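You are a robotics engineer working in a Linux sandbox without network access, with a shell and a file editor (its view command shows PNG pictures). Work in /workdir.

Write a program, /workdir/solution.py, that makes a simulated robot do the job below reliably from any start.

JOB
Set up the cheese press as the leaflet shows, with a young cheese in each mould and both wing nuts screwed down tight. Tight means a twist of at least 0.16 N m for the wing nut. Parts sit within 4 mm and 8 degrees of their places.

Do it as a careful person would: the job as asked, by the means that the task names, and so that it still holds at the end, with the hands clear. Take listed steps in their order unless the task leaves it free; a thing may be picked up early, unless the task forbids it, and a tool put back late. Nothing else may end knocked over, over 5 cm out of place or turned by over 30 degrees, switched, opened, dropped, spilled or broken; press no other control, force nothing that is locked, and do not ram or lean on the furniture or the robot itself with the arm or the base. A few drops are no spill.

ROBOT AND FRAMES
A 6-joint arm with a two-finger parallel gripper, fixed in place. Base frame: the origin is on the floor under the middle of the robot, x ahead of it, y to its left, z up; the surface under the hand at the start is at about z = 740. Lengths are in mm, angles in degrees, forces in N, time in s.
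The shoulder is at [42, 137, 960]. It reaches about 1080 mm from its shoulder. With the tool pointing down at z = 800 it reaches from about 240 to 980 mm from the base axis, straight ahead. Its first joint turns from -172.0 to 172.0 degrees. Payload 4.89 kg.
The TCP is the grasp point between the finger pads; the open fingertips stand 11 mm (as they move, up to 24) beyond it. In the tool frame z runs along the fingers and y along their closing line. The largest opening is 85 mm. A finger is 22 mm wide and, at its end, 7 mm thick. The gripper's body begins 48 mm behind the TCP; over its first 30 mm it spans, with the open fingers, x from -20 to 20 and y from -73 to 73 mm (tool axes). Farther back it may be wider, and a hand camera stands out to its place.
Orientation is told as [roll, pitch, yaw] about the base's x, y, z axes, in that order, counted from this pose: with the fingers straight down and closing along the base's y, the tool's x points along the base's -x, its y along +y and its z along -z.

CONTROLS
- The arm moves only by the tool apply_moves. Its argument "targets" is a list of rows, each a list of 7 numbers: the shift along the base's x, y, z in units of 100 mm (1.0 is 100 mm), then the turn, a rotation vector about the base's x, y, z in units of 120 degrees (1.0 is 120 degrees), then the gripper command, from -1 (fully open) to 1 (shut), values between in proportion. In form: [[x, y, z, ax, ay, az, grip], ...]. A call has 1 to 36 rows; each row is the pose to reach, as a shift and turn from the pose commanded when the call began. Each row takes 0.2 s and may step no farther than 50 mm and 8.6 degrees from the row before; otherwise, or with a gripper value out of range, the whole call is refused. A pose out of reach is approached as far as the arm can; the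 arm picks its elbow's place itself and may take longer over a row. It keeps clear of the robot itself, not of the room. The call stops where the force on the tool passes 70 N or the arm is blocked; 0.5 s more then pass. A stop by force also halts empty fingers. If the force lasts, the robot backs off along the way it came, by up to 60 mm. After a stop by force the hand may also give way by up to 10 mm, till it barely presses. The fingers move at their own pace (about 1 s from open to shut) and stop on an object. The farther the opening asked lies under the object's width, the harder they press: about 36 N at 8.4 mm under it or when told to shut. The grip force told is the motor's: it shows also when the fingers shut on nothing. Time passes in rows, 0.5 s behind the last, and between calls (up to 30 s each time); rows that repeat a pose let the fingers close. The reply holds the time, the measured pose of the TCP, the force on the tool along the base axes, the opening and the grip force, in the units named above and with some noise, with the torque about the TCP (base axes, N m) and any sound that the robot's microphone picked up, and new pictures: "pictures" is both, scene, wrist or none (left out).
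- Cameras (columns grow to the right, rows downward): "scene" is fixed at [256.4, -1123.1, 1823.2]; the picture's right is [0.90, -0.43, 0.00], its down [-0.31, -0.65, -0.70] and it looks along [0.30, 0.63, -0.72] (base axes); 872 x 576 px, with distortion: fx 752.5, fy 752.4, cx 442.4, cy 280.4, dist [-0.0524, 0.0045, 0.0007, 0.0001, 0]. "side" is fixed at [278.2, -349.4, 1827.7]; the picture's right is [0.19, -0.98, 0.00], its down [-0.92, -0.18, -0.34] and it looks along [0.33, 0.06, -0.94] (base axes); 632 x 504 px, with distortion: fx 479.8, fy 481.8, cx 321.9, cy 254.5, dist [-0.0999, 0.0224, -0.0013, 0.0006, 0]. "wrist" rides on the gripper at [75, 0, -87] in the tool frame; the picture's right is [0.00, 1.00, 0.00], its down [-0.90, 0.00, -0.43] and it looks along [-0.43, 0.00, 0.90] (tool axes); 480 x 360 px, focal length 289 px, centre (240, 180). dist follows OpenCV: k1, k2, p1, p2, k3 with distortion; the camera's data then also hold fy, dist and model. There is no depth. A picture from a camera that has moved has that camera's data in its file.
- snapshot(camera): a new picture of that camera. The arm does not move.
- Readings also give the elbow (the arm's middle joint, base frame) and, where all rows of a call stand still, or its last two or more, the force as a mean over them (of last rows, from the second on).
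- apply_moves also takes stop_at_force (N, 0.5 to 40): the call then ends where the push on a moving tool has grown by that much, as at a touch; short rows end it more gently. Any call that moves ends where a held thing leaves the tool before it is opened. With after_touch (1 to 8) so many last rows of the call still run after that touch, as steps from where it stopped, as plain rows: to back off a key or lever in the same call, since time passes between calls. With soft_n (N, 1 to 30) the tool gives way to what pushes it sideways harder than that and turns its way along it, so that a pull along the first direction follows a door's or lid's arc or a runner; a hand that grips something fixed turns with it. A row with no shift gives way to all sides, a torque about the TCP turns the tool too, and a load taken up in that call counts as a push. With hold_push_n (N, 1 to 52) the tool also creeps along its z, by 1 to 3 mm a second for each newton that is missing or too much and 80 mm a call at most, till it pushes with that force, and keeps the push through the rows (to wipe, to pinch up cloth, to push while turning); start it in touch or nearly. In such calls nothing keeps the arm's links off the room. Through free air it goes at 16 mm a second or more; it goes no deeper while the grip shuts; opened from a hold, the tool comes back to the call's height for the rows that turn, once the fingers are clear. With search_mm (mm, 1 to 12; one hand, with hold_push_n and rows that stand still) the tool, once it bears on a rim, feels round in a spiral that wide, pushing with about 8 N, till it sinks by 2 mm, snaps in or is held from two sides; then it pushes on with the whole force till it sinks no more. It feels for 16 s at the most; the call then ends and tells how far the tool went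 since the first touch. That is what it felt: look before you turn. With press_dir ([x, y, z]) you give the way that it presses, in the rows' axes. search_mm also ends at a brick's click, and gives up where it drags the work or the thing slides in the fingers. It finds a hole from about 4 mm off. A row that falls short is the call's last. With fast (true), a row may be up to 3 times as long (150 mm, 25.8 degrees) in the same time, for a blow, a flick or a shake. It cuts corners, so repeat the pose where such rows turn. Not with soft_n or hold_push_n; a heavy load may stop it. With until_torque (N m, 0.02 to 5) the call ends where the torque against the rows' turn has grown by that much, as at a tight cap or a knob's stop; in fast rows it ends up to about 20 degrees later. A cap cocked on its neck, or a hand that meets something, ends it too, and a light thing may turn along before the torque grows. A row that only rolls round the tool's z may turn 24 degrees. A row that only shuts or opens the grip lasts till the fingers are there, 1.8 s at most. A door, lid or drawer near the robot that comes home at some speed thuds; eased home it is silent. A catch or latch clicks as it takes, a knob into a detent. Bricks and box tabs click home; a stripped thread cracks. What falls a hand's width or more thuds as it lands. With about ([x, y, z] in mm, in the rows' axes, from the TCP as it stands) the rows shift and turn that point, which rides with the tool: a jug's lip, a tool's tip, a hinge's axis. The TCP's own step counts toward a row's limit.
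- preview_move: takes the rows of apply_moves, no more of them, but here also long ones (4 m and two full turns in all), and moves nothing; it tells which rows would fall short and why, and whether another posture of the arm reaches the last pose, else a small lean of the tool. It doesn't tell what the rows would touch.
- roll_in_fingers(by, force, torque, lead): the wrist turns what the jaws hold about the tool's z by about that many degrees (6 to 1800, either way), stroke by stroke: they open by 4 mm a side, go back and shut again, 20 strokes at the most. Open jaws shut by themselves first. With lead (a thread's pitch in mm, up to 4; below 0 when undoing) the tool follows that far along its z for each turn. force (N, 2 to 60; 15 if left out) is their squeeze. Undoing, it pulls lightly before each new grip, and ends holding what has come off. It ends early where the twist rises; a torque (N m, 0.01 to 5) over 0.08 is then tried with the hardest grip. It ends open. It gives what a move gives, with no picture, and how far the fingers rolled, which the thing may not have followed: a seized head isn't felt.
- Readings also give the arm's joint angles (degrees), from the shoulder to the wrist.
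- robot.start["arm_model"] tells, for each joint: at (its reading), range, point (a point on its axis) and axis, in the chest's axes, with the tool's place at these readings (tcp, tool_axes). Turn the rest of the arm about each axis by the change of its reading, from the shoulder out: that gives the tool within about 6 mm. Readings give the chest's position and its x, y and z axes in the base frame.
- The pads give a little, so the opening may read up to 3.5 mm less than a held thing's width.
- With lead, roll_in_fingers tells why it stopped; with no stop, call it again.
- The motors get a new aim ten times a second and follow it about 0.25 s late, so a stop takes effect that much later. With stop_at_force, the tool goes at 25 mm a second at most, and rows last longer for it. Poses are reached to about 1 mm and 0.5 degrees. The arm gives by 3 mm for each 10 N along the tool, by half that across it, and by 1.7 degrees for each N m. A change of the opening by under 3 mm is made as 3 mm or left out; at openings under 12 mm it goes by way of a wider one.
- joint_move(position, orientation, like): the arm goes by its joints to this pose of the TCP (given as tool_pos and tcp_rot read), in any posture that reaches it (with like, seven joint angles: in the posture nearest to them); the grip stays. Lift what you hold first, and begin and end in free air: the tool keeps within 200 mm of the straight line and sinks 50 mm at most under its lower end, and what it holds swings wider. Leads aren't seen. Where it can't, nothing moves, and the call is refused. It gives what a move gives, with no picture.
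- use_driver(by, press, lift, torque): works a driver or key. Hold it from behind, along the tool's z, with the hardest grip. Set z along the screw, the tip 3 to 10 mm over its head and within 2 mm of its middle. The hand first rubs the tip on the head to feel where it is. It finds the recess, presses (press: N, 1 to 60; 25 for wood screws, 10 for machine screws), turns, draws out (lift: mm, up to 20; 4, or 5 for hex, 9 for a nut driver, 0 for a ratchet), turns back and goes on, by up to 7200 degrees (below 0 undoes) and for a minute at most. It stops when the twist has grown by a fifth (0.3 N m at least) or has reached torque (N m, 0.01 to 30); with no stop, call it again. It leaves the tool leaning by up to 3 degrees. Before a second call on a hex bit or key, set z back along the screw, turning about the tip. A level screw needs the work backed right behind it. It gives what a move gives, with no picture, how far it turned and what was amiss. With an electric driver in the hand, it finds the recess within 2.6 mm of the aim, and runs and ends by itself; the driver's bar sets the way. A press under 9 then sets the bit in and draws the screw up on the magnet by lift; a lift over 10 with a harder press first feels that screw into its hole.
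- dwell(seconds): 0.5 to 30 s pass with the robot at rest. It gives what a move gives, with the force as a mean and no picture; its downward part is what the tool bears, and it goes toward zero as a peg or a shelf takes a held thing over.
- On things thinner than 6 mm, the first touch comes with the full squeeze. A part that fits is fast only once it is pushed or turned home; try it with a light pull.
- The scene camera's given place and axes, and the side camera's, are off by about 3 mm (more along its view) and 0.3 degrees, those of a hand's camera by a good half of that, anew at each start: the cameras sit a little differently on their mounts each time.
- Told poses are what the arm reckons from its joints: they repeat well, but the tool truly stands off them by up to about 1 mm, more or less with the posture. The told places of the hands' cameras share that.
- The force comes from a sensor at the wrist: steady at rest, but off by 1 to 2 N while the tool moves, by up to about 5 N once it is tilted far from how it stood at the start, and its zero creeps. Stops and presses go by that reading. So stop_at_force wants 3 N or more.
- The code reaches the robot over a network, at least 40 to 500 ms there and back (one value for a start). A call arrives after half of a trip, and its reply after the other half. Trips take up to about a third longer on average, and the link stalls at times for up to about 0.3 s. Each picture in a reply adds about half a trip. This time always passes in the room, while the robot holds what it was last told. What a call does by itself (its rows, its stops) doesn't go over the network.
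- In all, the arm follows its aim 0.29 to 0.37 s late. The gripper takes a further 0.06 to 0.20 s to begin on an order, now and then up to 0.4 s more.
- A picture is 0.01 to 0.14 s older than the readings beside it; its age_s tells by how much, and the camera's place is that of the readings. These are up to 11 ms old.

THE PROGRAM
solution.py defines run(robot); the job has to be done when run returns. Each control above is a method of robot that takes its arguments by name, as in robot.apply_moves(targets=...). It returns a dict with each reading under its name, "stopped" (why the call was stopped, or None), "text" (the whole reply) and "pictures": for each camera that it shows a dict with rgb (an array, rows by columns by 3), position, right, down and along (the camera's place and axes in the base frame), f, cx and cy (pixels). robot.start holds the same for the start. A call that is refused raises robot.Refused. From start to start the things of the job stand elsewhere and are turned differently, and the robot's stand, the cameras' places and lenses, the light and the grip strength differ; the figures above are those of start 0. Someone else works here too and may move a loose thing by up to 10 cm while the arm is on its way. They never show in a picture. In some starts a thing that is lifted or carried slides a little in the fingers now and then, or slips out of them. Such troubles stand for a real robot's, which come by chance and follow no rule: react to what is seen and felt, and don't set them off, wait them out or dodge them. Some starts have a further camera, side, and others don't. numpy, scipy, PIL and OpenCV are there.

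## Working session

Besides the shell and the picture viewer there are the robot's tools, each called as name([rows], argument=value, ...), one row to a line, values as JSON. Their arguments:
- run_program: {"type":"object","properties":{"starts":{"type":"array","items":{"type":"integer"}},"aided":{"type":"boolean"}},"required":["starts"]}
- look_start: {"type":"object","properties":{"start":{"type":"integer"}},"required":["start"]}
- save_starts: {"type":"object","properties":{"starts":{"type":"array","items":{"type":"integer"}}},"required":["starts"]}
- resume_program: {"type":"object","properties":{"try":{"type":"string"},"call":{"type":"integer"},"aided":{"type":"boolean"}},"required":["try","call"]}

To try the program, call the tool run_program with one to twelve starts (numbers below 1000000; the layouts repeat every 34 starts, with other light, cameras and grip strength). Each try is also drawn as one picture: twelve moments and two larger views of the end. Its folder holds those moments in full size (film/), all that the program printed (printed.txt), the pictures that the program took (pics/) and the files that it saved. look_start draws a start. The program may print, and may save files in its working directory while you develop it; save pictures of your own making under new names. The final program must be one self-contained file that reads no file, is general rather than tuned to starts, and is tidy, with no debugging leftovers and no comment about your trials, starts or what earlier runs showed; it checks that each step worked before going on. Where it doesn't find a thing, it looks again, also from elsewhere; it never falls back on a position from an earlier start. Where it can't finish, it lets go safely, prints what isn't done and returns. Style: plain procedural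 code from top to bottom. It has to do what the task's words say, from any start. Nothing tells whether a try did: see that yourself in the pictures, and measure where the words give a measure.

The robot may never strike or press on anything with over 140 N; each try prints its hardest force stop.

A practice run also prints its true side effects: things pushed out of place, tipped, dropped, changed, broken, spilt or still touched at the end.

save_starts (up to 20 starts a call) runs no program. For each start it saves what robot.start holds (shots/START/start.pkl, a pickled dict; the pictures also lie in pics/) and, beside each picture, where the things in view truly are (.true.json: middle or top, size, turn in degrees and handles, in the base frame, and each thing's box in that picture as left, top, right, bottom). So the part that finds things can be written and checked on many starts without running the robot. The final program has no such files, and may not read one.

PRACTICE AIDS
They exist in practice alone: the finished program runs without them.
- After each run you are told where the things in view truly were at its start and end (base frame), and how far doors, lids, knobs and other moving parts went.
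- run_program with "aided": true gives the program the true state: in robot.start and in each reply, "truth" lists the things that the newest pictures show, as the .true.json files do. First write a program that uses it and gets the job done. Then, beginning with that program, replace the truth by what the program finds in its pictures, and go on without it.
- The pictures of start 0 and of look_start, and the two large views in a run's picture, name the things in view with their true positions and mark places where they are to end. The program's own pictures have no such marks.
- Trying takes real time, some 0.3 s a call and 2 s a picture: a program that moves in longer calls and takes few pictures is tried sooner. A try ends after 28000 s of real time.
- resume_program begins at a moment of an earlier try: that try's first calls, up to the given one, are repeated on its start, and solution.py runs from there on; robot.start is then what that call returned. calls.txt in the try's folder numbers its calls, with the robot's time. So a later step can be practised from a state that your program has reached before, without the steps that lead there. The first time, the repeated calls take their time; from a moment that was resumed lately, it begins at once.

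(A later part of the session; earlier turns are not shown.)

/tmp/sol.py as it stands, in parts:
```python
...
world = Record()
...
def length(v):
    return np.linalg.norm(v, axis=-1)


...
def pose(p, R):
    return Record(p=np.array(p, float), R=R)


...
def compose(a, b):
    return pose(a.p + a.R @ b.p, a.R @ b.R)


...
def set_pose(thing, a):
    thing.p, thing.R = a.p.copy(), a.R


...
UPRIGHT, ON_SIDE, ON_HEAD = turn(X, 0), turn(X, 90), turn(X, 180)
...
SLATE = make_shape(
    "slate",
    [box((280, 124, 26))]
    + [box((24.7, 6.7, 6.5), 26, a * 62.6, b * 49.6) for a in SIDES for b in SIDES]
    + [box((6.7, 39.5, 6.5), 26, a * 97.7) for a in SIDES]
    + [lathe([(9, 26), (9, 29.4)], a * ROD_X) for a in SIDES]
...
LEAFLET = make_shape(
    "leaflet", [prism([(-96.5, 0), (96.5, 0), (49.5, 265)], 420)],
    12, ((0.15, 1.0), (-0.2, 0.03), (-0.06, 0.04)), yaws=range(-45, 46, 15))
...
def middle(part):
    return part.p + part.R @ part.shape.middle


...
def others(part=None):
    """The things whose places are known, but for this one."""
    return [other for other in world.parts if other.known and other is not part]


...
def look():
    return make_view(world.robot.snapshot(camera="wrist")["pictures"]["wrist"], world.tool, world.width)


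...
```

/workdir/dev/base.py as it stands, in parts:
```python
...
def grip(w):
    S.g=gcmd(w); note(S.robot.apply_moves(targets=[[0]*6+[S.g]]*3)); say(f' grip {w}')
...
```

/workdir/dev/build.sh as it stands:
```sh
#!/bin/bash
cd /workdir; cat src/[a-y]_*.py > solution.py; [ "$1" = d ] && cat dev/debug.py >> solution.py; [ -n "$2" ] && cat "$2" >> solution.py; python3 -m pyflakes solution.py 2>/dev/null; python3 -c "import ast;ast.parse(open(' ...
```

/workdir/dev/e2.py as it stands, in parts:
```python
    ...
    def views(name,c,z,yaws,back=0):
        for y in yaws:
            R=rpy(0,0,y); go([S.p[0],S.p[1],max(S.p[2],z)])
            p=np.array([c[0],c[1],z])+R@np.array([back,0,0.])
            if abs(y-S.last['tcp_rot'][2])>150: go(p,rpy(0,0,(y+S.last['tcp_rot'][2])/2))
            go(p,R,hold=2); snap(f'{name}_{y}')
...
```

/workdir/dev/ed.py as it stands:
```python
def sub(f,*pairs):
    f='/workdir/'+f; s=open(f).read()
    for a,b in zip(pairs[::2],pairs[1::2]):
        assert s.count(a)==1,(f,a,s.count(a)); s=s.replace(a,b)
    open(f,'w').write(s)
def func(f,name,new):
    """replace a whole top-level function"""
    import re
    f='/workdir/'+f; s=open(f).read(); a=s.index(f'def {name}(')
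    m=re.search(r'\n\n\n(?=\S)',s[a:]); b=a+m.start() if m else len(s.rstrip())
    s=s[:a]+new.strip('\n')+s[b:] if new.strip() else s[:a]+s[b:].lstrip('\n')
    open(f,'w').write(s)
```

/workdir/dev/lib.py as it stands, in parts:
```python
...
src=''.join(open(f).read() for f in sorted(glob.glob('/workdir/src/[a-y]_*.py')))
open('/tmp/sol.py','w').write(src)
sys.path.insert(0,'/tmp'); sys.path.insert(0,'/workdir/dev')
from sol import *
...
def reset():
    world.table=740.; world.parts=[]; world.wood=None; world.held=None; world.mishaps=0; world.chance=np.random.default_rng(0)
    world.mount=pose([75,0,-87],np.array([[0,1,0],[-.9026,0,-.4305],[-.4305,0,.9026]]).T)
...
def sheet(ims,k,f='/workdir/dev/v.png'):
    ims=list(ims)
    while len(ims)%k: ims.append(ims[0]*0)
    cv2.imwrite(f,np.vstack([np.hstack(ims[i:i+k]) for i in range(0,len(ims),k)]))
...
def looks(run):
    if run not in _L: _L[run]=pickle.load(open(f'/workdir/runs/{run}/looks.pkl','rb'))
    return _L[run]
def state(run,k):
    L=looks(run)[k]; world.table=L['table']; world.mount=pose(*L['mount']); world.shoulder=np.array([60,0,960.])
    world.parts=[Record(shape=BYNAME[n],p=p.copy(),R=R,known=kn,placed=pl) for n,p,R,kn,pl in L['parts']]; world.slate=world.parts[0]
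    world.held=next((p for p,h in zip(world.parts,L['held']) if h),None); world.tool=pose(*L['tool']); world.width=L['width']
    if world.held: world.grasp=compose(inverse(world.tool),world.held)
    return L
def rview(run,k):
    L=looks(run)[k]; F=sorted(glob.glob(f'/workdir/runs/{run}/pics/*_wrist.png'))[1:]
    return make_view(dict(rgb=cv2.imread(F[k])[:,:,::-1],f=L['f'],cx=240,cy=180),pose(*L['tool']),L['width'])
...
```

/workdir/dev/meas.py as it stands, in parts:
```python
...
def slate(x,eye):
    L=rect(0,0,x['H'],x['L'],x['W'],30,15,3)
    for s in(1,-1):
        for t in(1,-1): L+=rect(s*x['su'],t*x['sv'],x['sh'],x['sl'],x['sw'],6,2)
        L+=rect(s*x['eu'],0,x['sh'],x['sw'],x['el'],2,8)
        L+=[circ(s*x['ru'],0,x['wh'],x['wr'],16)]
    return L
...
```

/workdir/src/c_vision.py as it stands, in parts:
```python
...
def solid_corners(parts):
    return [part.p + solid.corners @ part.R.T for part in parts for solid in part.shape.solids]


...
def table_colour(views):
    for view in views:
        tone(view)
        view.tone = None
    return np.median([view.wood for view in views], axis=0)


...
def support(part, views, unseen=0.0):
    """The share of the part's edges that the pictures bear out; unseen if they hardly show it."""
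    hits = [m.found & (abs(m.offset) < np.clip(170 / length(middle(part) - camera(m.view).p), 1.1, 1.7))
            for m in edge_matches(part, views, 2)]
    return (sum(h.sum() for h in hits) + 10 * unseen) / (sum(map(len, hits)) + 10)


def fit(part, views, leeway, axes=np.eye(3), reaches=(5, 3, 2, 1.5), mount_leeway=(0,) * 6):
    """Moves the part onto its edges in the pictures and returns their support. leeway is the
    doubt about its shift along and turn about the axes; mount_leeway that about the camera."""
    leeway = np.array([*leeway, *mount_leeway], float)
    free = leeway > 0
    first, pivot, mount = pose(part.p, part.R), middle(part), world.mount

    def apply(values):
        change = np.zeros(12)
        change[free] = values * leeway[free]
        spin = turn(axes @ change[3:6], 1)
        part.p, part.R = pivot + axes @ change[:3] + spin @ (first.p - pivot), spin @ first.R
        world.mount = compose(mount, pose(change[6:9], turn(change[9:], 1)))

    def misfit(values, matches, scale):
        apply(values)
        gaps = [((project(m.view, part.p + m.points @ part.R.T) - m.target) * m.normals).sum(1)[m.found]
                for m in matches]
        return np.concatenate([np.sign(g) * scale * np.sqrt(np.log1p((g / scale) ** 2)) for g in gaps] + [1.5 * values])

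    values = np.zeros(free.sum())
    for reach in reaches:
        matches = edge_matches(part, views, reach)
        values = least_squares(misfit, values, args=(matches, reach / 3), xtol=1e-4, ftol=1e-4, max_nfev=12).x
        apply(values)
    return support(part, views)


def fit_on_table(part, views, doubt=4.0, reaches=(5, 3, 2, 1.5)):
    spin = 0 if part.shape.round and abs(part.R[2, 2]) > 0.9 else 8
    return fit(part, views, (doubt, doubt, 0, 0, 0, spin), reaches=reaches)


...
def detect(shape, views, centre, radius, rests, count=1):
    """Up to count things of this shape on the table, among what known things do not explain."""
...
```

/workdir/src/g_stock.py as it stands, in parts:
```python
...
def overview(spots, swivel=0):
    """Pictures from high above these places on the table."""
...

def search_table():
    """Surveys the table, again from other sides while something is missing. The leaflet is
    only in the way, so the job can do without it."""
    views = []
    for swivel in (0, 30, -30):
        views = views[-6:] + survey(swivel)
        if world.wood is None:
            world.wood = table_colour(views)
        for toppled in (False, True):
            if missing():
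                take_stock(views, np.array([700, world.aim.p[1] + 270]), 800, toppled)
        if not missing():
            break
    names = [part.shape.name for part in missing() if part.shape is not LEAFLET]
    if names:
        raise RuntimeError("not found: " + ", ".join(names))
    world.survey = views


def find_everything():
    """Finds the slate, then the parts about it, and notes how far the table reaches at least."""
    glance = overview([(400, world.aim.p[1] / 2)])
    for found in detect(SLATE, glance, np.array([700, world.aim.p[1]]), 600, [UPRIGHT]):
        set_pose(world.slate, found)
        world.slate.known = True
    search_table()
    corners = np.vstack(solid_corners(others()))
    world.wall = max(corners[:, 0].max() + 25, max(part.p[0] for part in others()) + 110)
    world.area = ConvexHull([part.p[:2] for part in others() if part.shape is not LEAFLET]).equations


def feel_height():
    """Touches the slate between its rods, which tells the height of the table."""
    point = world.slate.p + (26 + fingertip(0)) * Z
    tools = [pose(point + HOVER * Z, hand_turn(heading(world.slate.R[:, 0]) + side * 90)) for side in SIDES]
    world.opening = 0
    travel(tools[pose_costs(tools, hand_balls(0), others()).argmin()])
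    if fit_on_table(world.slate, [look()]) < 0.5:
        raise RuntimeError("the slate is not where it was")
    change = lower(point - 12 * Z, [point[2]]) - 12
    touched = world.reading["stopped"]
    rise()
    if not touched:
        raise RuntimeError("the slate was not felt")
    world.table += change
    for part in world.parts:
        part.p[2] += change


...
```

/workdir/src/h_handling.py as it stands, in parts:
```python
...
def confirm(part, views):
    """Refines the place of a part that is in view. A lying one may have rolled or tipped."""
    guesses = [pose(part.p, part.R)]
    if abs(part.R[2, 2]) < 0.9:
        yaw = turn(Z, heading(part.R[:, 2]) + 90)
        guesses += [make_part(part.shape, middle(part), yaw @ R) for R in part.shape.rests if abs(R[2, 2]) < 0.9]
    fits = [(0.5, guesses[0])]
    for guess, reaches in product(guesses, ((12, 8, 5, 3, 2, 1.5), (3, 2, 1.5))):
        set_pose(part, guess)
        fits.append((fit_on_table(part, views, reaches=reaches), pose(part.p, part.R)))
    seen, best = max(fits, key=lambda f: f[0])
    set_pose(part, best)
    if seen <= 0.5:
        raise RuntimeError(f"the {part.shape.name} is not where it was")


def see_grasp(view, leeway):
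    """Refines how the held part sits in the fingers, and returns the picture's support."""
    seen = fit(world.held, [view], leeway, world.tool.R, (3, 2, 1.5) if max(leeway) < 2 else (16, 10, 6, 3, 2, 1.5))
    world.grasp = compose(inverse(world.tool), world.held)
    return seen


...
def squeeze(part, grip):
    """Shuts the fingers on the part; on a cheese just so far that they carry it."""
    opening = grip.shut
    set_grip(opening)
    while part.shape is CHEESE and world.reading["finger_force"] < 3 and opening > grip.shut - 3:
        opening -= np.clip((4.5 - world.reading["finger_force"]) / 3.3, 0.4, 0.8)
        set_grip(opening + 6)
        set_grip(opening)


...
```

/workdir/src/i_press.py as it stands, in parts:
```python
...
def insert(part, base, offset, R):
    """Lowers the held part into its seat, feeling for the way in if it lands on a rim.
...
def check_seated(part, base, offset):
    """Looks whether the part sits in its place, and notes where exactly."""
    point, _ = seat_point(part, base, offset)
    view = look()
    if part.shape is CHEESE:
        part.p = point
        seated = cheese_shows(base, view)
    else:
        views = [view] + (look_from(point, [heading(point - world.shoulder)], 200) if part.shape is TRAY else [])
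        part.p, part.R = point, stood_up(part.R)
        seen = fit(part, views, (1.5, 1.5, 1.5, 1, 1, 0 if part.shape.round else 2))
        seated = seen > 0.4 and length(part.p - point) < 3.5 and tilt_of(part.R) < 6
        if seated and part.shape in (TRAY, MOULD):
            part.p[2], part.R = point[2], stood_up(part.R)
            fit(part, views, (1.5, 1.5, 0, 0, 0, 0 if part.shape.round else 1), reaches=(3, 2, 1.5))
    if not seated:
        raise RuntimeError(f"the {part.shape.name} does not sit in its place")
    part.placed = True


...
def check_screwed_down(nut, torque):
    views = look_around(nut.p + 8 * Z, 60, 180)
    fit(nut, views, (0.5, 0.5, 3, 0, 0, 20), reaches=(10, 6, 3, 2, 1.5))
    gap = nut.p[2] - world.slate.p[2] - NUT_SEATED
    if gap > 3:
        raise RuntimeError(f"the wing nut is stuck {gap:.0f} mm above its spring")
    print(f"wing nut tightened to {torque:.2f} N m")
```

```bash
cd /workdir; python3 - <<'E'
import sys; sys.path.insert(0,'dev')
from ed import *
func('src/g_stock.py','find_everything','''
def find_everything():
    """Finds the slate, then the parts about it, and notes how far the table reaches at least."""
    glance = overview([(400, world.aim.p[1] / 2)])
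    for found in detect(SLATE, glance, np.array([700, world.aim.p[1]]), 600, [UPRIGHT]):
        set_pose(world.slate, found)
        world.slate.known = True
    search_table()
    corners = np.vstack(solid_corners(others()))
    world.wall = max(corners[:, 0].max() + 25, max(part.p[0] for part in others()) + 110)
    world.area = ConvexHull([part.p[:2] for part in others() if part.shape is not LEAFLET]).equations
''')
sub('src/g_stock.py','''            world.wood = table_colour(views)
''','''            world.wood = table_colour(views)
            if world.slate.known:
                fit(world.slate, views, (6, 6, 0, 0, 0, 3), reaches=WIDE, mount_leeway=(0.5, 0.5, 3, 0.2, 0.2, 0.2))
''','if fit_on_table(world.slate, [look()]) < 0.5:','if fit(world.slate, [look()], (4, 4, 2, 0, 0, 3), reaches=WIDE) < 0.5:')
sub('src/c_vision.py','def fit(part, views, leeway, axes','''NARROW, WIDE = (3, 2, 1.5), (12, 8, 5, 3, 2, 1.5)


def fit(part, views, leeway, axes''')
sub('src/h_handling.py','((12, 8, 5, 3, 2, 1.5), (3, 2, 1.5))','(WIDE, NARROW)','(3, 2, 1.5) if max(leeway) < 2 else (16, 10, 6, 3, 2, 1.5)','NARROW if max(leeway) < 2 else WIDE')
sub('src/i_press.py','reaches=(3, 2, 1.5)','reaches=NARROW','reaches=(10, 6, 3, 2, 1.5)','reaches=WIDE')
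sub('src/h_handling.py','''world.reading["finger_force"] < 3 and opening > grip.shut - 3:
        opening -= np.clip((4.5 - world.reading["finger_force"]) / 3.3, 0.4, 0.8)''','''world.reading["finger_force"] < 3.6 and opening > grip.shut - 3:
        opening -= np.clip((5 - world.reading["finger_force"]) / 3.3, 0.4, 0.8)''')
E
cd dev; cat > t16.py <<'E'
from lib import *
for run in sys.argv[2:]:
  for dz in eval(sys.argv[1]):
    reset(); L=looks(run); T={}
    for l in L[:7]:
        for t in l['truth']: T[tuple(t['centre'])]=t
    state(run,0); world.mount=compose(world.mount,pose([0,0,dz],np.eye(3))); m0=world.mount; world.wood=None
    V=[rview(run,k) for k in range(7)]; world.aim=V[0].tool; it=iter([V[:1],V[1:7],[],[]])
    sol.overview=lambda *a:next(it)
    try: find_everything()
    except Exception as e: print('  ',e)
    E=[min(length((middle(p)-t['centre'])[:2]) for t in T.values()) for p in others() if p.shape is not LEAFLET]
    print(run,dz,'mount',((world.mount.p-m0.p)@m0.R).round(1),'n',len(others()),f'err mean {np.mean(E):.1f} max {max(E):.1f}','supp',np.array([support(p,V[1:]) for p in others()]).round(2),flush=True)
E
export OMP_NUM_THREADS=1; (python3 t16.py "(0,4)" 021_start30 019_start34 019_start56 > /tmp/a.txt 2>&1 &); python3 t16.py "(0,4,-6)" 019_start65 019_start51; cat /tmp/a.txt
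```

```text
019_start65 0 mount [0. 0. 0.] n 14 err mean 4.3 max 5.2 supp [0.77 0.9  0.67 0.95 0.88 0.79 0.94 0.81 0.81 0.83 0.68 0.86 0.76 0.72]
019_start65 4 mount [0. 0. 0.] n 14 err mean 5.7 max 7.6 supp [0.66 0.91 0.68 0.7  0.74 0.72 0.81 0.74 0.71 0.73 0.62 0.68 0.64 0.65]
019_start65 -6 mount [0. 0. 0.] n 14 err mean 2.9 max 4.2 supp [0.77 0.64 0.66 0.95 0.65 0.76 0.84 0.78 0.81 0.68 0.76 0.73 0.77 0.75]
019_start51 0 mount [ 0.  -0.   0.6] n 14 err mean 1.4 max 2.5 supp [0.75 0.67 0.75 0.96 0.72 0.77 0.88 0.81 0.87 0.7  0.75 0.87 0.71 0.77]
019_start51 4 mount [ 0.   0.  -3.2] n 14 err mean 1.3 max 2.3 supp [0.75 0.67 0.76 0.96 0.73 0.77 0.89 0.8  0.87 0.69 0.75 0.86 0.7  0.78]
019_start51 -6 mount [ 0.  -0.1  6.3] n 14 err mean 1.6 max 2.7 supp [0.75 0.7  0.74 0.96 0.71 0.77 0.87 0.8  0.87 0.7  0.74 0.89 0.71 0.77]
021_start30 0 mount [ 0.   0.  -6.7] n 14 err mean 5.1 max 5.9 supp [0.86 0.82 0.65 0.96 0.76 0.88 0.96 0.86 0.87 0.83 0.79 0.92 0.86 0.88]
021_start30 4 mount [  0.    0.1 -10.5] n 14 err mean 4.8 max 5.7 supp [0.86 0.9  0.65 0.97 0.76 0.88 0.96 0.85 0.88 0.83 0.79 0.92 0.86 0.88]
019_start34 0 mount [ 0.   0.  -2.8] n 14 err mean 1.3 max 1.9 supp [0.87 0.75 0.77 0.92 0.84 0.85 0.96 0.91 0.84 0.74 0.76 0.93 0.87 0.84]
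019_start34 4 mount [ 0.   0.1 -6.7] n 14 err mean 1.5 max 2.1 supp [0.87 0.74 0.77 0.92 0.84 0.85 0.96 0.91 0.84 0.75 0.77 0.93 0.87 0.84]
019_start56 0 mount [0. 0. 0.] n 14 err mean 3.4 max 12.2 supp [0.82 0.92 0.8  0.96 0.88 0.77 0.94 0.81 0.88 0.84 0.72 0.82 0.66 0.83]
019_start56 4 mount [0. 0. 0.] n 14 err mean 4.0 max 8.6 supp [0.68 0.92 0.7  0.77 0.78 0.73 0.81 0.69 0.78 0.69 0.64 0.69 0.67 0.68]
```

```bash
cd /workdir; python3 - <<'E'
import sys; sys.path.insert(0,'dev')
from ed import *
sub('src/g_stock.py','''            if world.slate.known:
                fit(world.slate, views, (6, 6, 0, 0, 0, 3), reaches=WIDE, mount_leeway=(0.5, 0.5, 3, 0.2, 0.2, 0.2))
''','''            find_slate(views)
''','''    glance = overview([(400, world.aim.p[1] / 2)])
    for found in detect(SLATE, glance, np.array([700, world.aim.p[1]]), 600, [UPRIGHT]):
        set_pose(world.slate, found)
        world.slate.known = True
''','''    find_slate(overview([(400, world.aim.p[1] / 2)]))
''','''def search_table():''','''def find_slate(views):
    """The slate's size in the pictures also tells how far back the camera sits."""
    for found in detect(SLATE, views, np.array([700, views[0].tool.p[1]]), 900, [UPRIGHT]):
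        set_pose(world.slate, found)
        world.slate.known = True
        fit(world.slate, views, (6, 6, 0, 0, 0, 3), reaches=WIDE, mount_leeway=(0.5, 0.5, 3, 0.2, 0.2, 0.2))


def search_table():''')
sub('src/g_stock.py','''    for found in detect(SLATE, views, np.array([700, views[0].tool.p[1]]), 900, [UPRIGHT]):
        set_pose(world.slate, found)
        world.slate.known = True
        fit(''','''    for found in () if world.slate.known else detect(SLATE, views, views[0].tool.p + 300 * X, 900, [UPRIGHT]):
        set_pose(world.slate, found)
        world.slate.known = True
    if world.slate.known:
        fit(''')
E
cd dev; export OMP_NUM_THREADS=1; (python3 t16.py "(0,4)" 021_start30 019_start34 019_start56 > /tmp/a.txt 2>&1 &); python3 t16.py "(0,4,-6)" 019_start65 019_start51; sleep 5; cat /tmp/a.txt;  OMP_NUM_THREADS=1 python3 - <<'E'
from lib import *
ims=[]
for run in ('019_start65','019_start56'):
    reset(); state(run,0); ims.append(rview(run,0).rgb[:,:,::-1]); print(world.tool.p,[t['centre'] for t in looks(run)[3]['truth'] if 'slate' in t['name']])
sheet(ims,2)
E
```

```text
[ 399.8  -40.3 1130.2] [[719.0, 377.0, 834.0]]
[ 399.4  -61.  1130.3] [[807.0, 244.0, 834.0]]Traceback (most recent call last):
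  File "/workdir/dev/t16.py", line 1, in <module>
    from lib import *
  File "/workdir/dev/lib.py", line 9, in <module>
    SH={'slate':SLATE,'leaflet':LEAFLET,'tray':TRAY,'bar':BAR,'mould':MOULD,'cheese':CHEESE,'follower':FOLLOWER,'spring':SPRING,'nut':NUT}
                ^^^^^
NameError: name 'SLATE' is not defined
[ WARN:0@0.624] global loadsave.cpp:1063 imwrite_ Unsupported depth image for selected encoder is fallbacked to CV_8U.
```

View /workdir/dev/v.png

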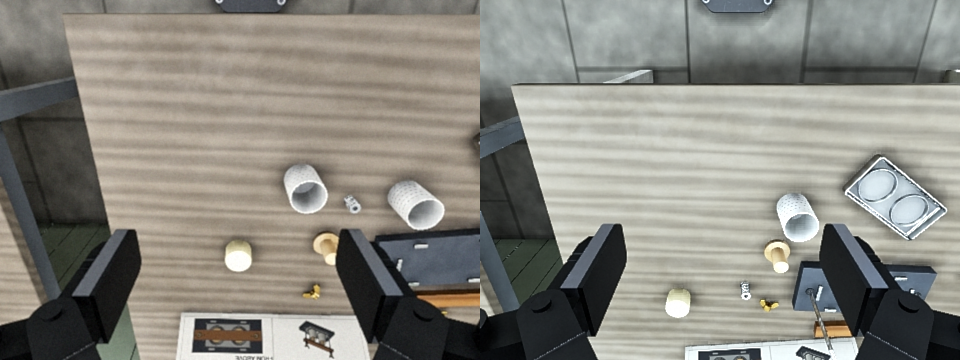

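```bash
cd /workdir; python3 - <<'E'
import sys; sys.path.insert(0,'dev')
from ed import *
sub('src/g_stock.py','''    find_slate(overview([(400, world.aim.p[1] / 2)]))
''','''    for y in world.aim.p[1] / 2 + np.array([0, 300, -300]):
        if not world.slate.known:
            find_slate(overview([(400, y)]))
''')
sub('dev/lib.py',"open('/tmp/sol.py','w').write(src)","import os,tempfile; _d=tempfile.mkdtemp(); open(_d+'/sol.py','w').write(src)","sys.path.insert(0,'/tmp')","sys.path.insert(0,_d)")
sub('dev/t16.py',"it=iter([V[:1],V[1:7],[],[]])","it=iter([V[1:7],[],[]])","lambda *a:next(it)","lambda s,*a:V[:1] if len(s)==1 else next(it)")
E
cd dev; export OMP_NUM_THREADS=1; (python3 t16.py "(0,4)" 021_start30 019_start34 019_start56 > /tmp/a.txt 2>&1 &); python3 t16.py "(0,4,-6)" 019_start65 019_start51; sleep 5; cat /tmp/a.txt; cd ..; dev/build.sh d
```

```text
019_start65 0 mount [-0.   0.  -3.5] n 14 err mean 3.6 max 4.3 supp [0.8  0.82 0.67 0.97 0.72 0.81 0.93 0.81 0.83 0.74 0.71 0.85 0.78 0.77]
019_start65 4 mount [-0.   0.1 -7.2] n 14 err mean 3.8 max 4.5 supp [0.8  0.83 0.69 0.96 0.72 0.81 0.93 0.81 0.84 0.74 0.65 0.85 0.79 0.78]
019_start65 -6 mount [ 0. -0.  2.] n 14 err mean 3.3 max 4.0 supp [0.8  0.82 0.69 0.97 0.71 0.8  0.93 0.8  0.84 0.73 0.77 0.85 0.78 0.78]
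019_start51 0 mount [ 0.  -0.   0.6] n 14 err mean 1.4 max 2.5 supp [0.75 0.67 0.75 0.96 0.72 0.77 0.89 0.8  0.87 0.7  0.75 0.87 0.71 0.77]
019_start51 4 mount [ 0.   0.  -3.2] n 14 err mean 1.3 max 2.4 supp [0.75 0.66 0.75 0.96 0.72 0.78 0.89 0.81 0.86 0.69 0.75 0.86 0.69 0.78]
019_start51 -6 mount [ 0.  -0.1  6.3] n 14 err mean 1.5 max 2.6 supp [0.75 0.7  0.75 0.96 0.71 0.76 0.87 0.8  0.87 0.7  0.74 0.89 0.71 0.77]
021_start30 0 mount [ 0.   0.  -6.6] n 14 err mean 5.0 max 5.7 supp [0.86 0.79 0.65 0.97 0.77 0.89 0.96 0.85 0.88 0.83 0.79 0.92 0.85 0.88]
021_start30 4 mount [  0.    0.  -10.4] n 14 err mean 4.6 max 5.3 supp [0.86 0.9  0.65 0.97 0.76 0.88 0.96 0.85 0.88 0.83 0.79 0.92 0.86 0.88]
019_start34 0 mount [ 0.   0.  -2.9] n 14 err mean 1.2 max 1.8 supp [0.87 0.75 0.77 0.92 0.83 0.85 0.96 0.9  0.84 0.74 0.76 0.93 0.88 0.84]
019_start34 4 mount [ 0.   0.1 -6.8] n 14 err mean 1.4 max 1.9 supp [0.87 0.74 0.77 0.92 0.83 0.85 0.96 0.91 0.84 0.74 0.76 0.93 0.88 0.83]
019_start56 0 mount [ 0.   0.1 -4.4] n 14 err mean 3.2 max 14.3 supp [0.85 0.87 0.73 0.98 0.73 0.86 0.95 0.86 0.87 0.75 0.72 0.82 0.66 0.84]
019_start56 4 mount [-0.   0.1 -8.3] n 14 err mean 3.2 max 14.3 supp [0.85 0.88 0.73 0.98 0.75 0.85 0.95 0.87 0.87 0.73 0.72 0.82 0.68 0.84]
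1536 solution.py
```

run_program(starts=[64,52,47,56,97,74,80,84,89,93,95,77], aided=true)

```text
start 64: the program ran to its end; ended at 1319 s after 552 calls; force stops 0; side effects: none; picture: runs/022_start64/film.png
truly, at the start (base frame, mm): cheese press slate middle [781.0, 267.0, 834.0], turned -85.0 degrees; whey tray middle [543.0, 293.0, 750.0], turned 42.0 degrees; cheese mould middle [996.0, 499.0, 775.0], turned 118.0 degrees; young cheese middle [832.0, 460.0, 760.0], turned -165.0 degrees; beech follower middle [951.0, 361.0, 768.0], turned -173.0 degrees; press spring middle [620.0, 468.0, 756.0], turned -129.0 degrees; cheese mould middle [700.0, 38.0, 775.0], turned -32.0 degrees; young cheese middle [713.0, -72.0, 760.0], turned 144.0 degrees; beech follower middle [545.0, 125.0, 768.0], turned -95.0 degrees; press spring middle [661.0, 138.0, 756.0], turned 141.0 degrees; oak press bar middle [888.0, 250.0, 748.0], turned -90.0 degrees; wing nut middle [951.0, 239.0, 749.0], turned -13.0 degrees; wing nut middle [742.0, -167.0, 749.0], turned 57.0 degrees
truly, at the end (base frame, mm): cheese press slate middle [781.0, 266.0, 834.0], turned -85.0 degrees; whey tray middle [781.0, 266.0, 776.0], turned 95.0 degrees; cheese mould middle [784.0, 221.0, 805.0], turned 131.0 degrees; young cheese middle [777.0, 310.0, 794.0], turned 153.0 degrees; beech follower middle [784.0, 221.0, 842.0], turned -152.0 degrees; press spring middle [791.0, 152.0, 902.0], turned -171.0 degrees; cheese mould middle [777.0, 311.0, 805.0], turned -24.0 degrees; young cheese middle [784.0, 221.0, 794.0], turned -174.0 degrees; beech follower middle [776.0, 311.0, 842.0], turned -85.0 degrees; press spring middle [771.0, 383.0, 902.0], turned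 164.0 degrees; oak press bar middle [781.0, 267.0, 878.0], turned -85.0 degrees; wing nut middle [771.0, 382.0, 930.0], turned -145.0 degrees; wing nut middle [791.0, 151.0, 930.0], turned -87.0 degrees
Trouble: the follower has left the fingers.
Trouble: the bar has left the fingers.
wing nut tightened to 0.26 N m
wing nut tightened to 0.26 N m
The press is set up.
sim 1318.0 cpu 55

start 52: the program ran to its end; ended at 303 s after 153 calls; force stops 0; side effects: none; picture: runs/022_start52/film.png
truly, at the start (base frame, mm): cheese press slate middle [739.0, 376.0, 834.0], turned -91.0 degrees; whey tray middle [559.0, 412.0, 750.0], turned 102.0 degrees; cheese mould middle [734.0, 660.0, 775.0], turned 170.0 degrees; young cheese middle [538.0, 577.0, 760.0], turned -42.0 degrees; beech follower middle [923.0, 600.0, 768.0], turned 63.0 degrees; press spring middle [608.0, 624.0, 756.0], turned -22.0 degrees; cheese mould middle [745.0, 21.0, 775.0], turned 81.0 degrees; young cheese middle [756.0, 152.0, 760.0], turned -76.0 degrees; beech follower middle [615.0, 22.0, 768.0], turned 10.0 degrees; press spring middle [583.0, 194.0, 756.0], turned 72.0 degrees; oak press bar middle [839.0, 365.0, 748.0], turned -89.0 degrees; wing nut middle [964.0, 357.0, 749.0], turned 104.0 degrees; wing nut middle [474.0, 141.0, 749.0], turned 169.0 degrees
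truly, at the end (base frame, mm): cheese press slate middle [739.0, 376.0, 834.0], turned -91.0 degrees; whey tray middle [559.0, 412.0, 750.0], turned 102.0 degrees; cheese mould middle [513.0, 226.0, 775.0], turned 138.0 degrees; young cheese middle [538.0, 577.0, 760.0], turned -42.0 degrees; beech follower middle [639.0, 126.0, 768.0], turned 33.0 degrees; press spring middle [608.0, 624.0, 756.0], turned -22.0 degrees; cheese mould middle [745.0, 21.0, 775.0], turned 81.0 degrees; young cheese middle [756.0, 152.0, 760.0], turned -76.0 degrees; beech follower middle [615.0, 22.0, 768.0], turned 10.0 degrees; press spring middle [583.0, 194.0, 756.0], turned 72.0 degrees; oak press bar middle [839.0, 365.0, 748.0], turned -89.0 degrees; wing nut middle [974.0, 370.0, 748.0], turned 104.0 degrees; wing nut middle [539.0, 102.0, 751.0], turned 154.0 degrees
Trouble: the mould has left the fingers.
Trouble: the wing nut is not where it was.
Trouble: the wing nut is not where it was.
Trouble: no free way for the arm.
Trouble: no free way for the arm.
Trouble: no free way for the arm.
Trouble: no free way for the arm.
Gave up: too many mishaps. Not done: bring the parts within reach; put the tray on the slate; stand a mould in the tray; put a cheese in a mould; set a follower on a cheese; measure the rods; lay the bar on the followers; slip a spring over a rod; start a wing nut on a rod; screw a wing nut down tight.
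sim 303.2 cpu 34

start 47: the program ran to its end; ended at 1195 s after 590 calls; force stops 0; side effects: none; picture: runs/022_start47/film.png
truly, at the start (base frame, mm): cheese press slate middle [778.0, 348.0, 834.0], turned -84.0 degrees; whey tray middle [583.0, 323.0, 750.0], turned -88.0 degrees; cheese mould middle [739.0, 571.0, 775.0], turned -144.0 degrees; young cheese middle [520.0, 472.0, 760.0], turned 133.0 degrees; beech follower middle [903.0, 561.0, 768.0], turned -91.0 degrees; press spring middle [908.0, 644.0, 756.0], turned -14.0 degrees; cheese mould middle [731.0, 67.0, 775.0], turned 169.0 degrees; young cheese middle [622.0, 76.0, 760.0], turned -72.0 degrees; beech follower middle [762.0, -61.0, 768.0], turned 51.0 degrees; press spring middle [656.0, 176.0, 756.0], turned -138.0 degrees; oak press bar middle [905.0, 369.0, 748.0], turned -91.0 degrees; wing nut middle [739.0, 676.0, 749.0], turned -166.0 degrees; wing nut middle [876.0, 149.0, 749.0], turned 1.0 degrees
truly, at the end (base frame, mm): cheese press slate middle [778.0, 348.0, 834.0], turned -84.0 degrees; whey tray middle [778.0, 347.0, 776.0], turned -85.0 degrees; cheese mould middle [774.0, 391.0, 805.0], turned -164.0 degrees; young cheese middle [780.0, 303.0, 794.0], turned 107.0 degrees; beech follower middle [781.0, 303.0, 842.0], turned -129.0 degrees; press spring middle [766.0, 464.0, 902.0], turned 11.0 degrees; cheese mould middle [781.0, 303.0, 805.0], turned -142.0 degrees; young cheese middle [774.0, 391.0, 794.0], turned -73.0 degrees; beech follower middle [774.0, 391.0, 842.0], turned 91.0 degrees; press spring middle [789.0, 233.0, 902.0], turned -138.0 degrees; oak press bar middle [778.0, 349.0, 878.0], turned -84.0 degrees; wing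 nut middle [789.0, 233.0, 930.0], turned -155.0 degrees; wing nut middle [766.0, 463.0, 930.0], turned 176.0 degrees
Trouble: the wing nut has left the fingers.
Trouble: the cheese has left the fingers.
wing nut tightened to 0.28 N m
wing nut tightened to 0.26 N m
The press is set up.
sim 1195.0 cpu 53

start 56: the program ran to its end; ended at 1363 s after 597 calls; force stops 0; side effects: none; picture: runs/022_start56/film.png
truly, at the start (base frame, mm): cheese press slate middle [807.0, 244.0, 834.0], turned -93.0 degrees; whey tray middle [586.0, 263.0, 750.0], turned -126.0 degrees; cheese mould middle [601.0, 465.0, 775.0], turned 165.0 degrees; young cheese middle [729.0, 553.0, 760.0], turned -118.0 degrees; beech follower middle [995.0, 516.0, 768.0], turned -58.0 degrees; press spring middle [793.0, 683.0, 756.0], turned -136.0 degrees; cheese mould middle [608.0, 76.0, 775.0], turned 167.0 degrees; young cheese middle [842.0, -155.0, 760.0], turned -90.0 degrees; beech follower middle [709.0, 54.0, 768.0], turned 88.0 degrees; press spring middle [810.0, -7.0, 756.0], turned -125.0 degrees; oak press bar middle [939.0, 303.0, 748.0], turned -88.0 degrees; wing nut middle [779.0, 478.0, 749.0], turned -76.0 degrees; wing nut middle [860.0, 47.0, 749.0], turned -107.0 degrees
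truly, at the end (base frame, mm): cheese press slate middle [807.0, 244.0, 834.0], turned -93.0 degrees; whey tray middle [806.0, 244.0, 776.0], turned -93.0 degrees; cheese mould middle [804.0, 198.0, 805.0], turned 165.0 degrees; young cheese middle [805.0, 198.0, 794.0], turned -138.0 degrees; beech follower middle [805.0, 198.0, 842.0], turned 144.0 degrees; press spring middle [812.0, 360.0, 902.0], turned -99.0 degrees; cheese mould middle [808.0, 289.0, 805.0], turned 178.0 degrees; young cheese middle [807.0, 289.0, 794.0], turned -60.0 degrees; beech follower middle [807.0, 288.0, 842.0], turned 108.0 degrees; press spring middle [802.0, 128.0, 902.0], turned -113.0 degrees; oak press bar middle [808.0, 245.0, 878.0], turned -93.0 degrees; wing nut middle [813.0, 360.0, 930.0], turned -146.0 degrees; wing nut middle [802.0, 129.0, 930.0], turned 139.0 degrees
Trouble: the spring has left the fingers.
wing nut tightened to 0.25 N m
wing nut tightened to 0.27 N m
The press is set up.
sim 1362.5 cpu 60

start 97: the program ran to its end; ended at 1149 s after 532 calls; force stops 0; side effects: none; picture: runs/022_start97/film.png
truly, at the start (base frame, mm): cheese press slate middle [758.0, 184.0, 834.0], turned -92.0 degrees; whey tray middle [513.0, 140.0, 750.0], turned 146.0 degrees; cheese mould middle [613.0, 457.0, 775.0], turned -44.0 degrees; young cheese middle [781.0, 603.0, 760.0], turned -130.0 degrees; beech follower middle [609.0, 347.0, 768.0], turned -101.0 degrees; press spring middle [753.0, 403.0, 756.0], turned 101.0 degrees; cheese mould middle [738.0, -96.0, 775.0], turned -7.0 degrees; young cheese middle [559.0, -135.0, 760.0], turned 89.0 degrees; beech follower middle [839.0, -21.0, 768.0], turned -89.0 degrees; press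 spring middle [547.0, -29.0, 756.0], turned -142.0 degrees; oak press bar middle [924.0, 390.0, 748.0], turned 110.0 degrees; wing nut middle [590.0, 591.0, 749.0], turned -154.0 degrees; wing nut middle [656.0, -183.0, 749.0], turned 156.0 degrees
truly, at the end (base frame, mm): cheese press slate middle [758.0, 184.0, 834.0], turned -92.0 degrees; whey tray middle [759.0, 184.0, 776.0], turned 88.0 degrees; cheese mould middle [761.0, 229.0, 805.0], turned -75.0 degrees; young cheese middle [756.0, 141.0, 794.0], turned -152.0 degrees; beech follower middle [761.0, 229.0, 842.0], turned -110.0 degrees; press spring middle [763.0, 300.0, 902.0], turned 92.0 degrees; cheese mould middle [756.0, 140.0, 805.0], turned 43.0 degrees; young cheese middle [761.0, 229.0, 794.0], turned 124.0 degrees; beech follower middle [756.0, 140.0, 842.0], turned -79.0 degrees; press spring middle [754.0, 67.0, 902.0], turned -126.0 degrees; oak press bar middle [758.0, 183.0, 878.0], turned 88.0 degrees; wing nut middle [763.0, 300.0, 930.0], turned -149.0 degrees; wing nut middle [754.0, 68.0, 930.0], turned -169.0 degrees
wing nut tightened to 0.29 N m
wing nut tightened to 0.27 N m
The press is set up.
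sim 1148.8 cpu 45

start 74: the program ran to its end; ended at 645 s after 312 calls; force stops 0; side effects: none; picture: runs/022_start74/film.png
truly, at the start (base frame, mm): cheese press slate middle [731.0, 200.0, 834.0], turned -90.0 degrees; whey tray middle [532.0, 278.0, 750.0], turned 88.0 degrees; cheese mould middle [476.0, 449.0, 775.0], turned 105.0 degrees; young cheese middle [643.0, 515.0, 760.0], turned -158.0 degrees; beech follower middle [671.0, 416.0, 768.0], turned -105.0 degrees; press spring middle [927.0, 350.0, 756.0], turned -54.0 degrees; cheese mould middle [600.0, 65.0, 775.0], turned 140.0 degrees; young cheese middle [582.0, -41.0, 760.0], turned 45.0 degrees; beech follower middle [761.0, -36.0, 768.0], turned -2.0 degrees; press spring middle [622.0, 186.0, 756.0], turned 175.0 degrees; oak press bar middle [832.0, 176.0, 748.0], turned -90.0 degrees; wing nut middle [728.0, 564.0, 749.0], turned 168.0 degrees; wing nut middle [690.0, -5.0, 749.0], turned -171.0 degrees
truly, at the end (base frame, mm): cheese press slate middle [731.0, 200.0, 834.0], turned -90.0 degrees; whey tray middle [730.0, 200.0, 776.0], turned 90.0 degrees; cheese mould middle [476.0, 449.0, 775.0], turned 105.0 degrees; young cheese middle [643.0, 515.0, 760.0], turned -158.0 degrees; beech follower middle [671.0, 416.0, 768.0], turned -105.0 degrees; press spring middle [580.0, 455.0, 756.0], turned -49.0 degrees; cheese mould middle [532.0, 282.0, 775.0], turned 5.0 degrees; young cheese middle [582.0, -41.0, 760.0], turned 45.0 degrees; beech follower middle [761.0, -36.0, 768.0], turned -2.0 degrees; press spring middle [622.0, 186.0, 756.0], turned 175.0 degrees; oak press bar middle [832.0, 176.0, 748.0], turned -90.0 degrees; wing nut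 middle [600.0, 389.0, 751.0], turned -173.0 degrees; wing nut middle [798.0, 462.0, 751.0], turned 28.0 degrees
Trouble: the mould has left the fingers.
Trouble: the slate is not where it was.
Trouble: the slate is not where it was.
Trouble: the slate is not where it was.
Trouble: the slate is not where it was.
Trouble: the slate is not where it was.
Gave up: too many mishaps. Not done: stand a mould in the tray; put a cheese in a mould; set a follower on a cheese; measure the rods; lay the bar on the followers; slip a spring over a rod; start a wing nut on a rod; screw a wing nut down tight.
sim 644.9 cpu 93

start 80: the program ran to its end; ended at 861 s after 423 calls; force stops 0; side effects: none; picture: runs/022_start80/film.png
truly, at the start (base frame, mm): cheese press slate middle [637.0, 217.0, 834.0], turned -89.0 degrees; whey tray middle [377.0, 267.0, 750.0], turned -168.0 degrees; cheese mould middle [524.0, 456.0, 775.0], turned -109.0 degrees; young cheese middle [740.0, 529.0, 760.0], turned 128.0 degrees; beech follower middle [541.0, 641.0, 768.0], turned 89.0 degrees; press spring middle [791.0, 273.0, 756.0], turned 107.0 degrees; cheese mould middle [467.0, -80.0, 775.0], turned -168.0 degrees; young cheese middle [570.0, -147.0, 760.0], turned -168.0 degrees; beech follower middle [424.0, 143.0, 768.0], turned 123.0 degrees; press spring middle [516.0, 312.0, 756.0], turned 18.0 degrees; oak press bar middle [738.0, 250.0, 748.0], turned -90.0 degrees; wing nut middle [427.0, 561.0, 749.0], turned -168.0 degrees; wing nut middle [699.0, -135.0, 749.0], turned -124.0 degrees; cheese press leaflet middle [889.0, -77.0, 873.0], turned -94.0 degrees
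truly, at the end (base frame, mm): cheese press slate middle [636.0, 217.0, 834.0], turned -88.0 degrees; whey tray middle [637.0, 218.0, 776.0], turned 91.0 degrees; cheese mould middle [637.0, 173.0, 805.0], turned -119.0 degrees; young cheese middle [634.0, 262.0, 794.0], turned 110.0 degrees; beech follower middle [638.0, 174.0, 842.0], turned 50.0 degrees; press spring middle [633.0, 334.0, 902.0], turned 117.0 degrees; cheese mould middle [636.0, 263.0, 805.0], turned -108.0 degrees; young cheese middle [638.0, 174.0, 794.0], turned -125.0 degrees; beech follower middle [635.0, 263.0, 842.0], turned 133.0 degrees; press spring middle [639.0, 101.0, 902.0], turned 6.0 degrees; oak press bar middle [636.0, 217.0, 878.0], turned -89.0 degrees; wing nut middle [640.0, 101.0, 930.0], turned 19.0 degrees; wing nut middle [633.0, 333.0, 930.0], turned 40.0 degrees
wing nut tightened to 0.26 N m
wing nut tightened to 0.26 N m
The press is set up.
sim 860.5 cpu 37

start 84: the program ran to its end; ended at 1070 s after 458 calls; force stops 0; side effects: none; picture: runs/022_start84/film.png
truly, at the start (base frame, mm): cheese press slate middle [739.0, 170.0, 834.0], turned -88.0 degrees; whey tray middle [460.0, 215.0, 750.0], turned 32.0 degrees; cheese mould middle [925.0, 394.0, 775.0], turned 149.0 degrees; young cheese middle [640.0, 509.0, 760.0], turned -120.0 degrees; beech follower middle [798.0, 430.0, 768.0], turned 131.0 degrees; press spring middle [488.0, 396.0, 756.0], turned 148.0 degrees; cheese mould middle [772.0, -222.0, 775.0], turned 117.0 degrees; young cheese middle [560.0, 22.0, 760.0], turned 126.0 degrees; beech follower middle [918.0, 230.0, 768.0], turned -34.0 degrees; press spring middle [551.0, -43.0, 756.0], turned -59.0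 degrees; oak press bar middle [838.0, 200.0, 748.0], turned -90.0 degrees; wing nut middle [545.0, 508.0, 749.0], turned 147.0 degrees; wing nut middle [831.0, -53.0, 749.0], turned -90.0 degrees
truly, at the end (base frame, mm): cheese press slate middle [739.0, 170.0, 834.0], turned -88.0 degrees; whey tray middle [740.0, 170.0, 776.0], turned 91.0 degrees; cheese mould middle [740.0, 124.0, 805.0], turned 165.0 degrees; young cheese middle [740.0, 124.0, 794.0], turned -148.0 degrees; beech follower middle [738.0, 214.0, 842.0], turned 122.0 degrees; press spring middle [742.0, 53.0, 902.0], turned 105.0 degrees; cheese mould middle [738.0, 214.0, 805.0], turned 137.0 degrees; young cheese middle [738.0, 214.0, 794.0], turned 150.0 degrees; beech follower middle [741.0, 124.0, 842.0], turned -44.0 degrees; press spring middle [736.0, 285.0, 902.0], turned -26.0 degrees; oak press bar middle [740.0, 169.0, 878.0], turned -88.0 degrees; wing nut middle [742.0, 54.0, 930.0], turned -169.0 degrees; wing nut middle [736.0, 286.0, 930.0], turned -157.0 degrees
wing nut tightened to 0.27 N m
wing nut tightened to 0.25 N m
The press is set up.
sim 1069.4 cpu 45

start 89: the program ran to its end; ended at 998 s after 485 calls; force stops 0; side effects: none; picture: runs/022_start89/film.png
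truly, at the start (base frame, mm): cheese press slate middle [781.0, 225.0, 834.0], turned -94.0 degrees; whey tray middle [648.0, 200.0, 750.0], turned -90.0 degrees; cheese mould middle [725.0, 527.0, 775.0], turned 103.0 degrees; young cheese middle [638.0, 395.0, 760.0], turned -27.0 degrees; beech follower middle [911.0, 482.0, 768.0], turned -119.0 degrees; press spring middle [739.0, 403.0, 756.0], turned 59.0 degrees; cheese mould middle [734.0, -82.0, 775.0], turned -83.0 degrees; young cheese middle [584.0, -52.0, 760.0], turned -1.0 degrees; beech follower middle [538.0, 118.0, 768.0], turned 57.0 degrees; press spring middle [658.0, 0.0, 756.0], turned -28.0 degrees; oak press bar middle [906.0, 185.0, 748.0], turned -94.0 degrees; wing nut middle [865.0, 565.0, 749.0], turned -72.0 degrees; wing nut middle [879.0, -12.0, 749.0], turned -13.0 degrees
truly, at the end (base frame, mm): cheese press slate middle [781.0, 225.0, 834.0], turned -95.0 degrees; whey tray middle [780.0, 225.0, 776.0], turned -94.0 degrees; cheese mould middle [784.0, 270.0, 805.0], turned 73.0 degrees; young cheese middle [778.0, 178.0, 794.0], turned -45.0 degrees; beech follower middle [778.0, 180.0, 842.0], turned -129.0 degrees; press spring middle [791.0, 341.0, 902.0], turned 58.0 degrees; cheese mould middle [778.0, 180.0, 805.0], turned -34.0 degrees; young cheese middle [784.0, 269.0, 794.0], turned 34.0 degrees; beech follower middle [784.0, 271.0, 842.0], turned 67.0 degrees; press spring middle [771.0, 109.0, 902.0], turned -12.0 degrees; oak press bar middle [781.0, 225.0, 878.0], turned -95.0 degrees; wing nut middle [790.0, 340.0, 930.0], turned -160.0 degrees; wing nut middle [772.0, 109.0, 930.0], turned -177.0 degrees
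wing nut tightened to 0.26 N m
wing nut tightened to 0.25 N m
The press is set up.
sim 997.9 cpu 47

start 93: the program ran to its end; ended at 1175 s after 606 calls; force stops 0; side effects: none; picture: runs/022_start93/film.png
truly, at the start (base frame, mm): cheese press slate middle [789.0, 282.0, 834.0], turned -90.0 degrees; whey tray middle [576.0, 364.0, 750.0], turned -166.0 degrees; cheese mould middle [890.0, 507.0, 775.0], turned 9.0 degrees; young cheese middle [695.0, 606.0, 760.0], turned 16.0 degrees; beech follower middle [797.0, 510.0, 768.0], turned 27.0 degrees; press spring middle [762.0, 590.0, 756.0], turned 170.0 degrees; cheese mould middle [895.0, 39.0, 775.0], turned -57.0 degrees; young cheese middle [724.0, 71.0, 760.0], turned 79.0 degrees; beech follower middle [763.0, -117.0, 768.0], turned -137.0 degrees; press spring middle [986.0, 258.0, 756.0], turned 92.0 degrees; oak press bar middle [895.0, 282.0, 748.0], turned -88.0 degrees; wing nut middle [641.0, 501.0, 749.0], turned -48.0 degrees; wing nut middle [593.0, 72.0, 749.0], turned -73.0 degrees
truly, at the end (base frame, mm): cheese press slate middle [789.0, 281.0, 834.0], turned -89.0 degrees; whey tray middle [788.0, 281.0, 776.0], turned 91.0 degrees; cheese mould middle [787.0, 326.0, 805.0], turned 13.0 degrees; young cheese middle [787.0, 326.0, 794.0], turned 30.0 degrees; beech follower middle [789.0, 234.0, 842.0], turned 17.0 degrees; press spring middle [790.0, 166.0, 902.0], turned 150.0 degrees; cheese mould middle [789.0, 235.0, 805.0], turned -37.0 degrees; young cheese middle [790.0, 234.0, 794.0], turned 98.0 degrees; beech follower middle [788.0, 326.0, 842.0], turned -106.0 degrees; press spring middle [788.0, 398.0, 902.0], turned 128.0 degrees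; oak press bar middle [788.0, 282.0, 878.0], turned -90.0 degrees; wing nut middle [790.0, 165.0, 930.0], turned -160.0 degrees; wing nut middle [788.0, 397.0, 930.0], turned 17.0 degrees
Trouble: the spring has shifted.
Trouble: the top of the spring was not felt.
Trouble: the spring is not where it was.
Trouble: no room to grip the spring.
Trouble: no room to grip the spring.
wing nut tightened to 0.25 N m
wing nut tightened to 0.29 N m
The press is set up.
sim 1175.2 cpu 84

start 95: the program did not end by itself; ended at 559 s after 313 calls; force stops 0; side effects: none; picture: runs/022_start95/film.png
truly, at the start (base frame, mm): cheese press slate middle [730.0, 214.0, 834.0], turned -86.0 degrees; whey tray middle [525.0, 184.0, 750.0], turned -143.0 degrees; cheese mould middle [512.0, 420.0, 775.0], turned -55.0 degrees; young cheese middle [619.0, 571.0, 760.0], turned -142.0 degrees; beech follower middle [850.0, 564.0, 768.0], turned -16.0 degrees; press spring middle [710.0, 433.0, 756.0], turned 10.0 degrees; cheese mould middle [681.0, 4.0, 775.0], turned -34.0 degrees; young cheese middle [744.0, -143.0, 760.0], turned -47.0 degrees; beech follower middle [587.0, -106.0, 768.0], turned 103.0 degrees; press spring middle [594.0, -4.0, 756.0], turned -92.0 degrees; oak press bar middle [855.0, 233.0, 748.0], turned -87.0 degrees; wing nut middle [773.0, 504.0, 749.0], turned 58.0 degrees; wing nut middle [981.0, 214.0, 749.0], turned 31.0 degrees
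truly, at the end (base frame, mm): cheese press slate middle [730.0, 214.0, 834.0], turned -86.0 degrees; whey tray middle [730.0, 214.0, 776.0], turned -87.0 degrees; cheese mould middle [727.0, 259.0, 805.0], turned -85.0 degrees; young cheese middle [731.0, 169.0, 794.0], turned -161.0 degrees; beech follower middle [733.0, 169.0, 842.0], turned -46.0 degrees; press spring middle [738.0, 99.0, 902.0], turned -21.0 degrees; cheese mould middle [732.0, 169.0, 805.0], turned 18.0 degrees; young cheese middle [727.0, 258.0, 794.0], turned -16.0 degrees; beech follower middle [727.0, 258.0, 842.0], turned 143.0 degrees; press spring middle [722.0, 331.0, 915.0], turned -58.0 degrees; oak press bar middle [730.0, 214.0, 878.0], turned -86.0 degrees; wing nut middle [748.0, 548.0, 751.0], turned 41.0 degrees; wing nut middle [602.0, 93.0, 751.0], turned 32.0 degrees
Trouble: the cheese has left the fingers.
Trouble: the spring does not sit in its place.

start 77: the program ran to its end; ended at 1197 s after 625 calls; force stops 0; side effects: none; picture: runs/022_start77/film.png
truly, at the start (base frame, mm): cheese press slate middle [689.0, 226.0, 834.0], turned -89.0 degrees; whey tray middle [501.0, 357.0, 750.0], turned -90.0 degrees; cheese mould middle [695.0, 623.0, 775.0], turned -123.0 degrees; young cheese middle [999.0, 333.0, 760.0], turned -17.0 degrees; beech follower middle [945.0, 211.0, 768.0], turned 69.0 degrees; press spring middle [870.0, 454.0, 756.0], turned 119.0 degrees; cheese mould middle [756.0, -5.0, 775.0], turned 100.0 degrees; young cheese middle [497.0, 90.0, 760.0], turned -153.0 degrees; beech follower middle [500.0, 186.0, 768.0], turned -43.0 degrees; press spring middle [664.0, -98.0, 756.0], turned 174.0 degrees;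 oak press bar middle [811.0, 268.0, 748.0], turned -92.0 degrees; wing nut middle [690.0, 445.0, 749.0], turned 97.0 degrees; wing nut middle [845.0, 79.0, 749.0], turned 98.0 degrees
truly, at the end (base frame, mm): cheese press slate middle [689.0, 226.0, 834.0], turned -89.0 degrees; whey tray middle [690.0, 226.0, 776.0], turned -90.0 degrees; cheese mould middle [689.0, 181.0, 805.0], turned -123.0 degrees; young cheese middle [689.0, 182.0, 794.0], turned -2.0 degrees; beech follower middle [689.0, 271.0, 842.0], turned 80.0 degrees; press spring middle [688.0, 342.0, 902.0], turned 93.0 degrees; cheese mould middle [689.0, 271.0, 805.0], turned 111.0 degrees; young cheese middle [689.0, 270.0, 794.0], turned -134.0 degrees; beech follower middle [690.0, 181.0, 842.0], turned -43.0 degrees; press spring middle [690.0, 111.0, 902.0], turned -164.0 degrees; oak press bar middle [689.0, 226.0, 878.0], turned -89.0 degrees; wing nut middle [688.0, 342.0, 930.0], turned 125.0 degrees; wing nut middle [691.0, 110.0, 930.0], turned -164.0 degrees
Trouble: the wing nut has shifted.
Trouble: the wing nut has rolled over.
Trouble: the wing nut has rolled over.
Trouble: the wing nut has rolled over.
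Trouble: the wing nut has rolled over.
wing nut tightened to 0.26 N m
wing nut tightened to 0.30 N m
The press is set up.
sim 1196.6 cpu 56
```

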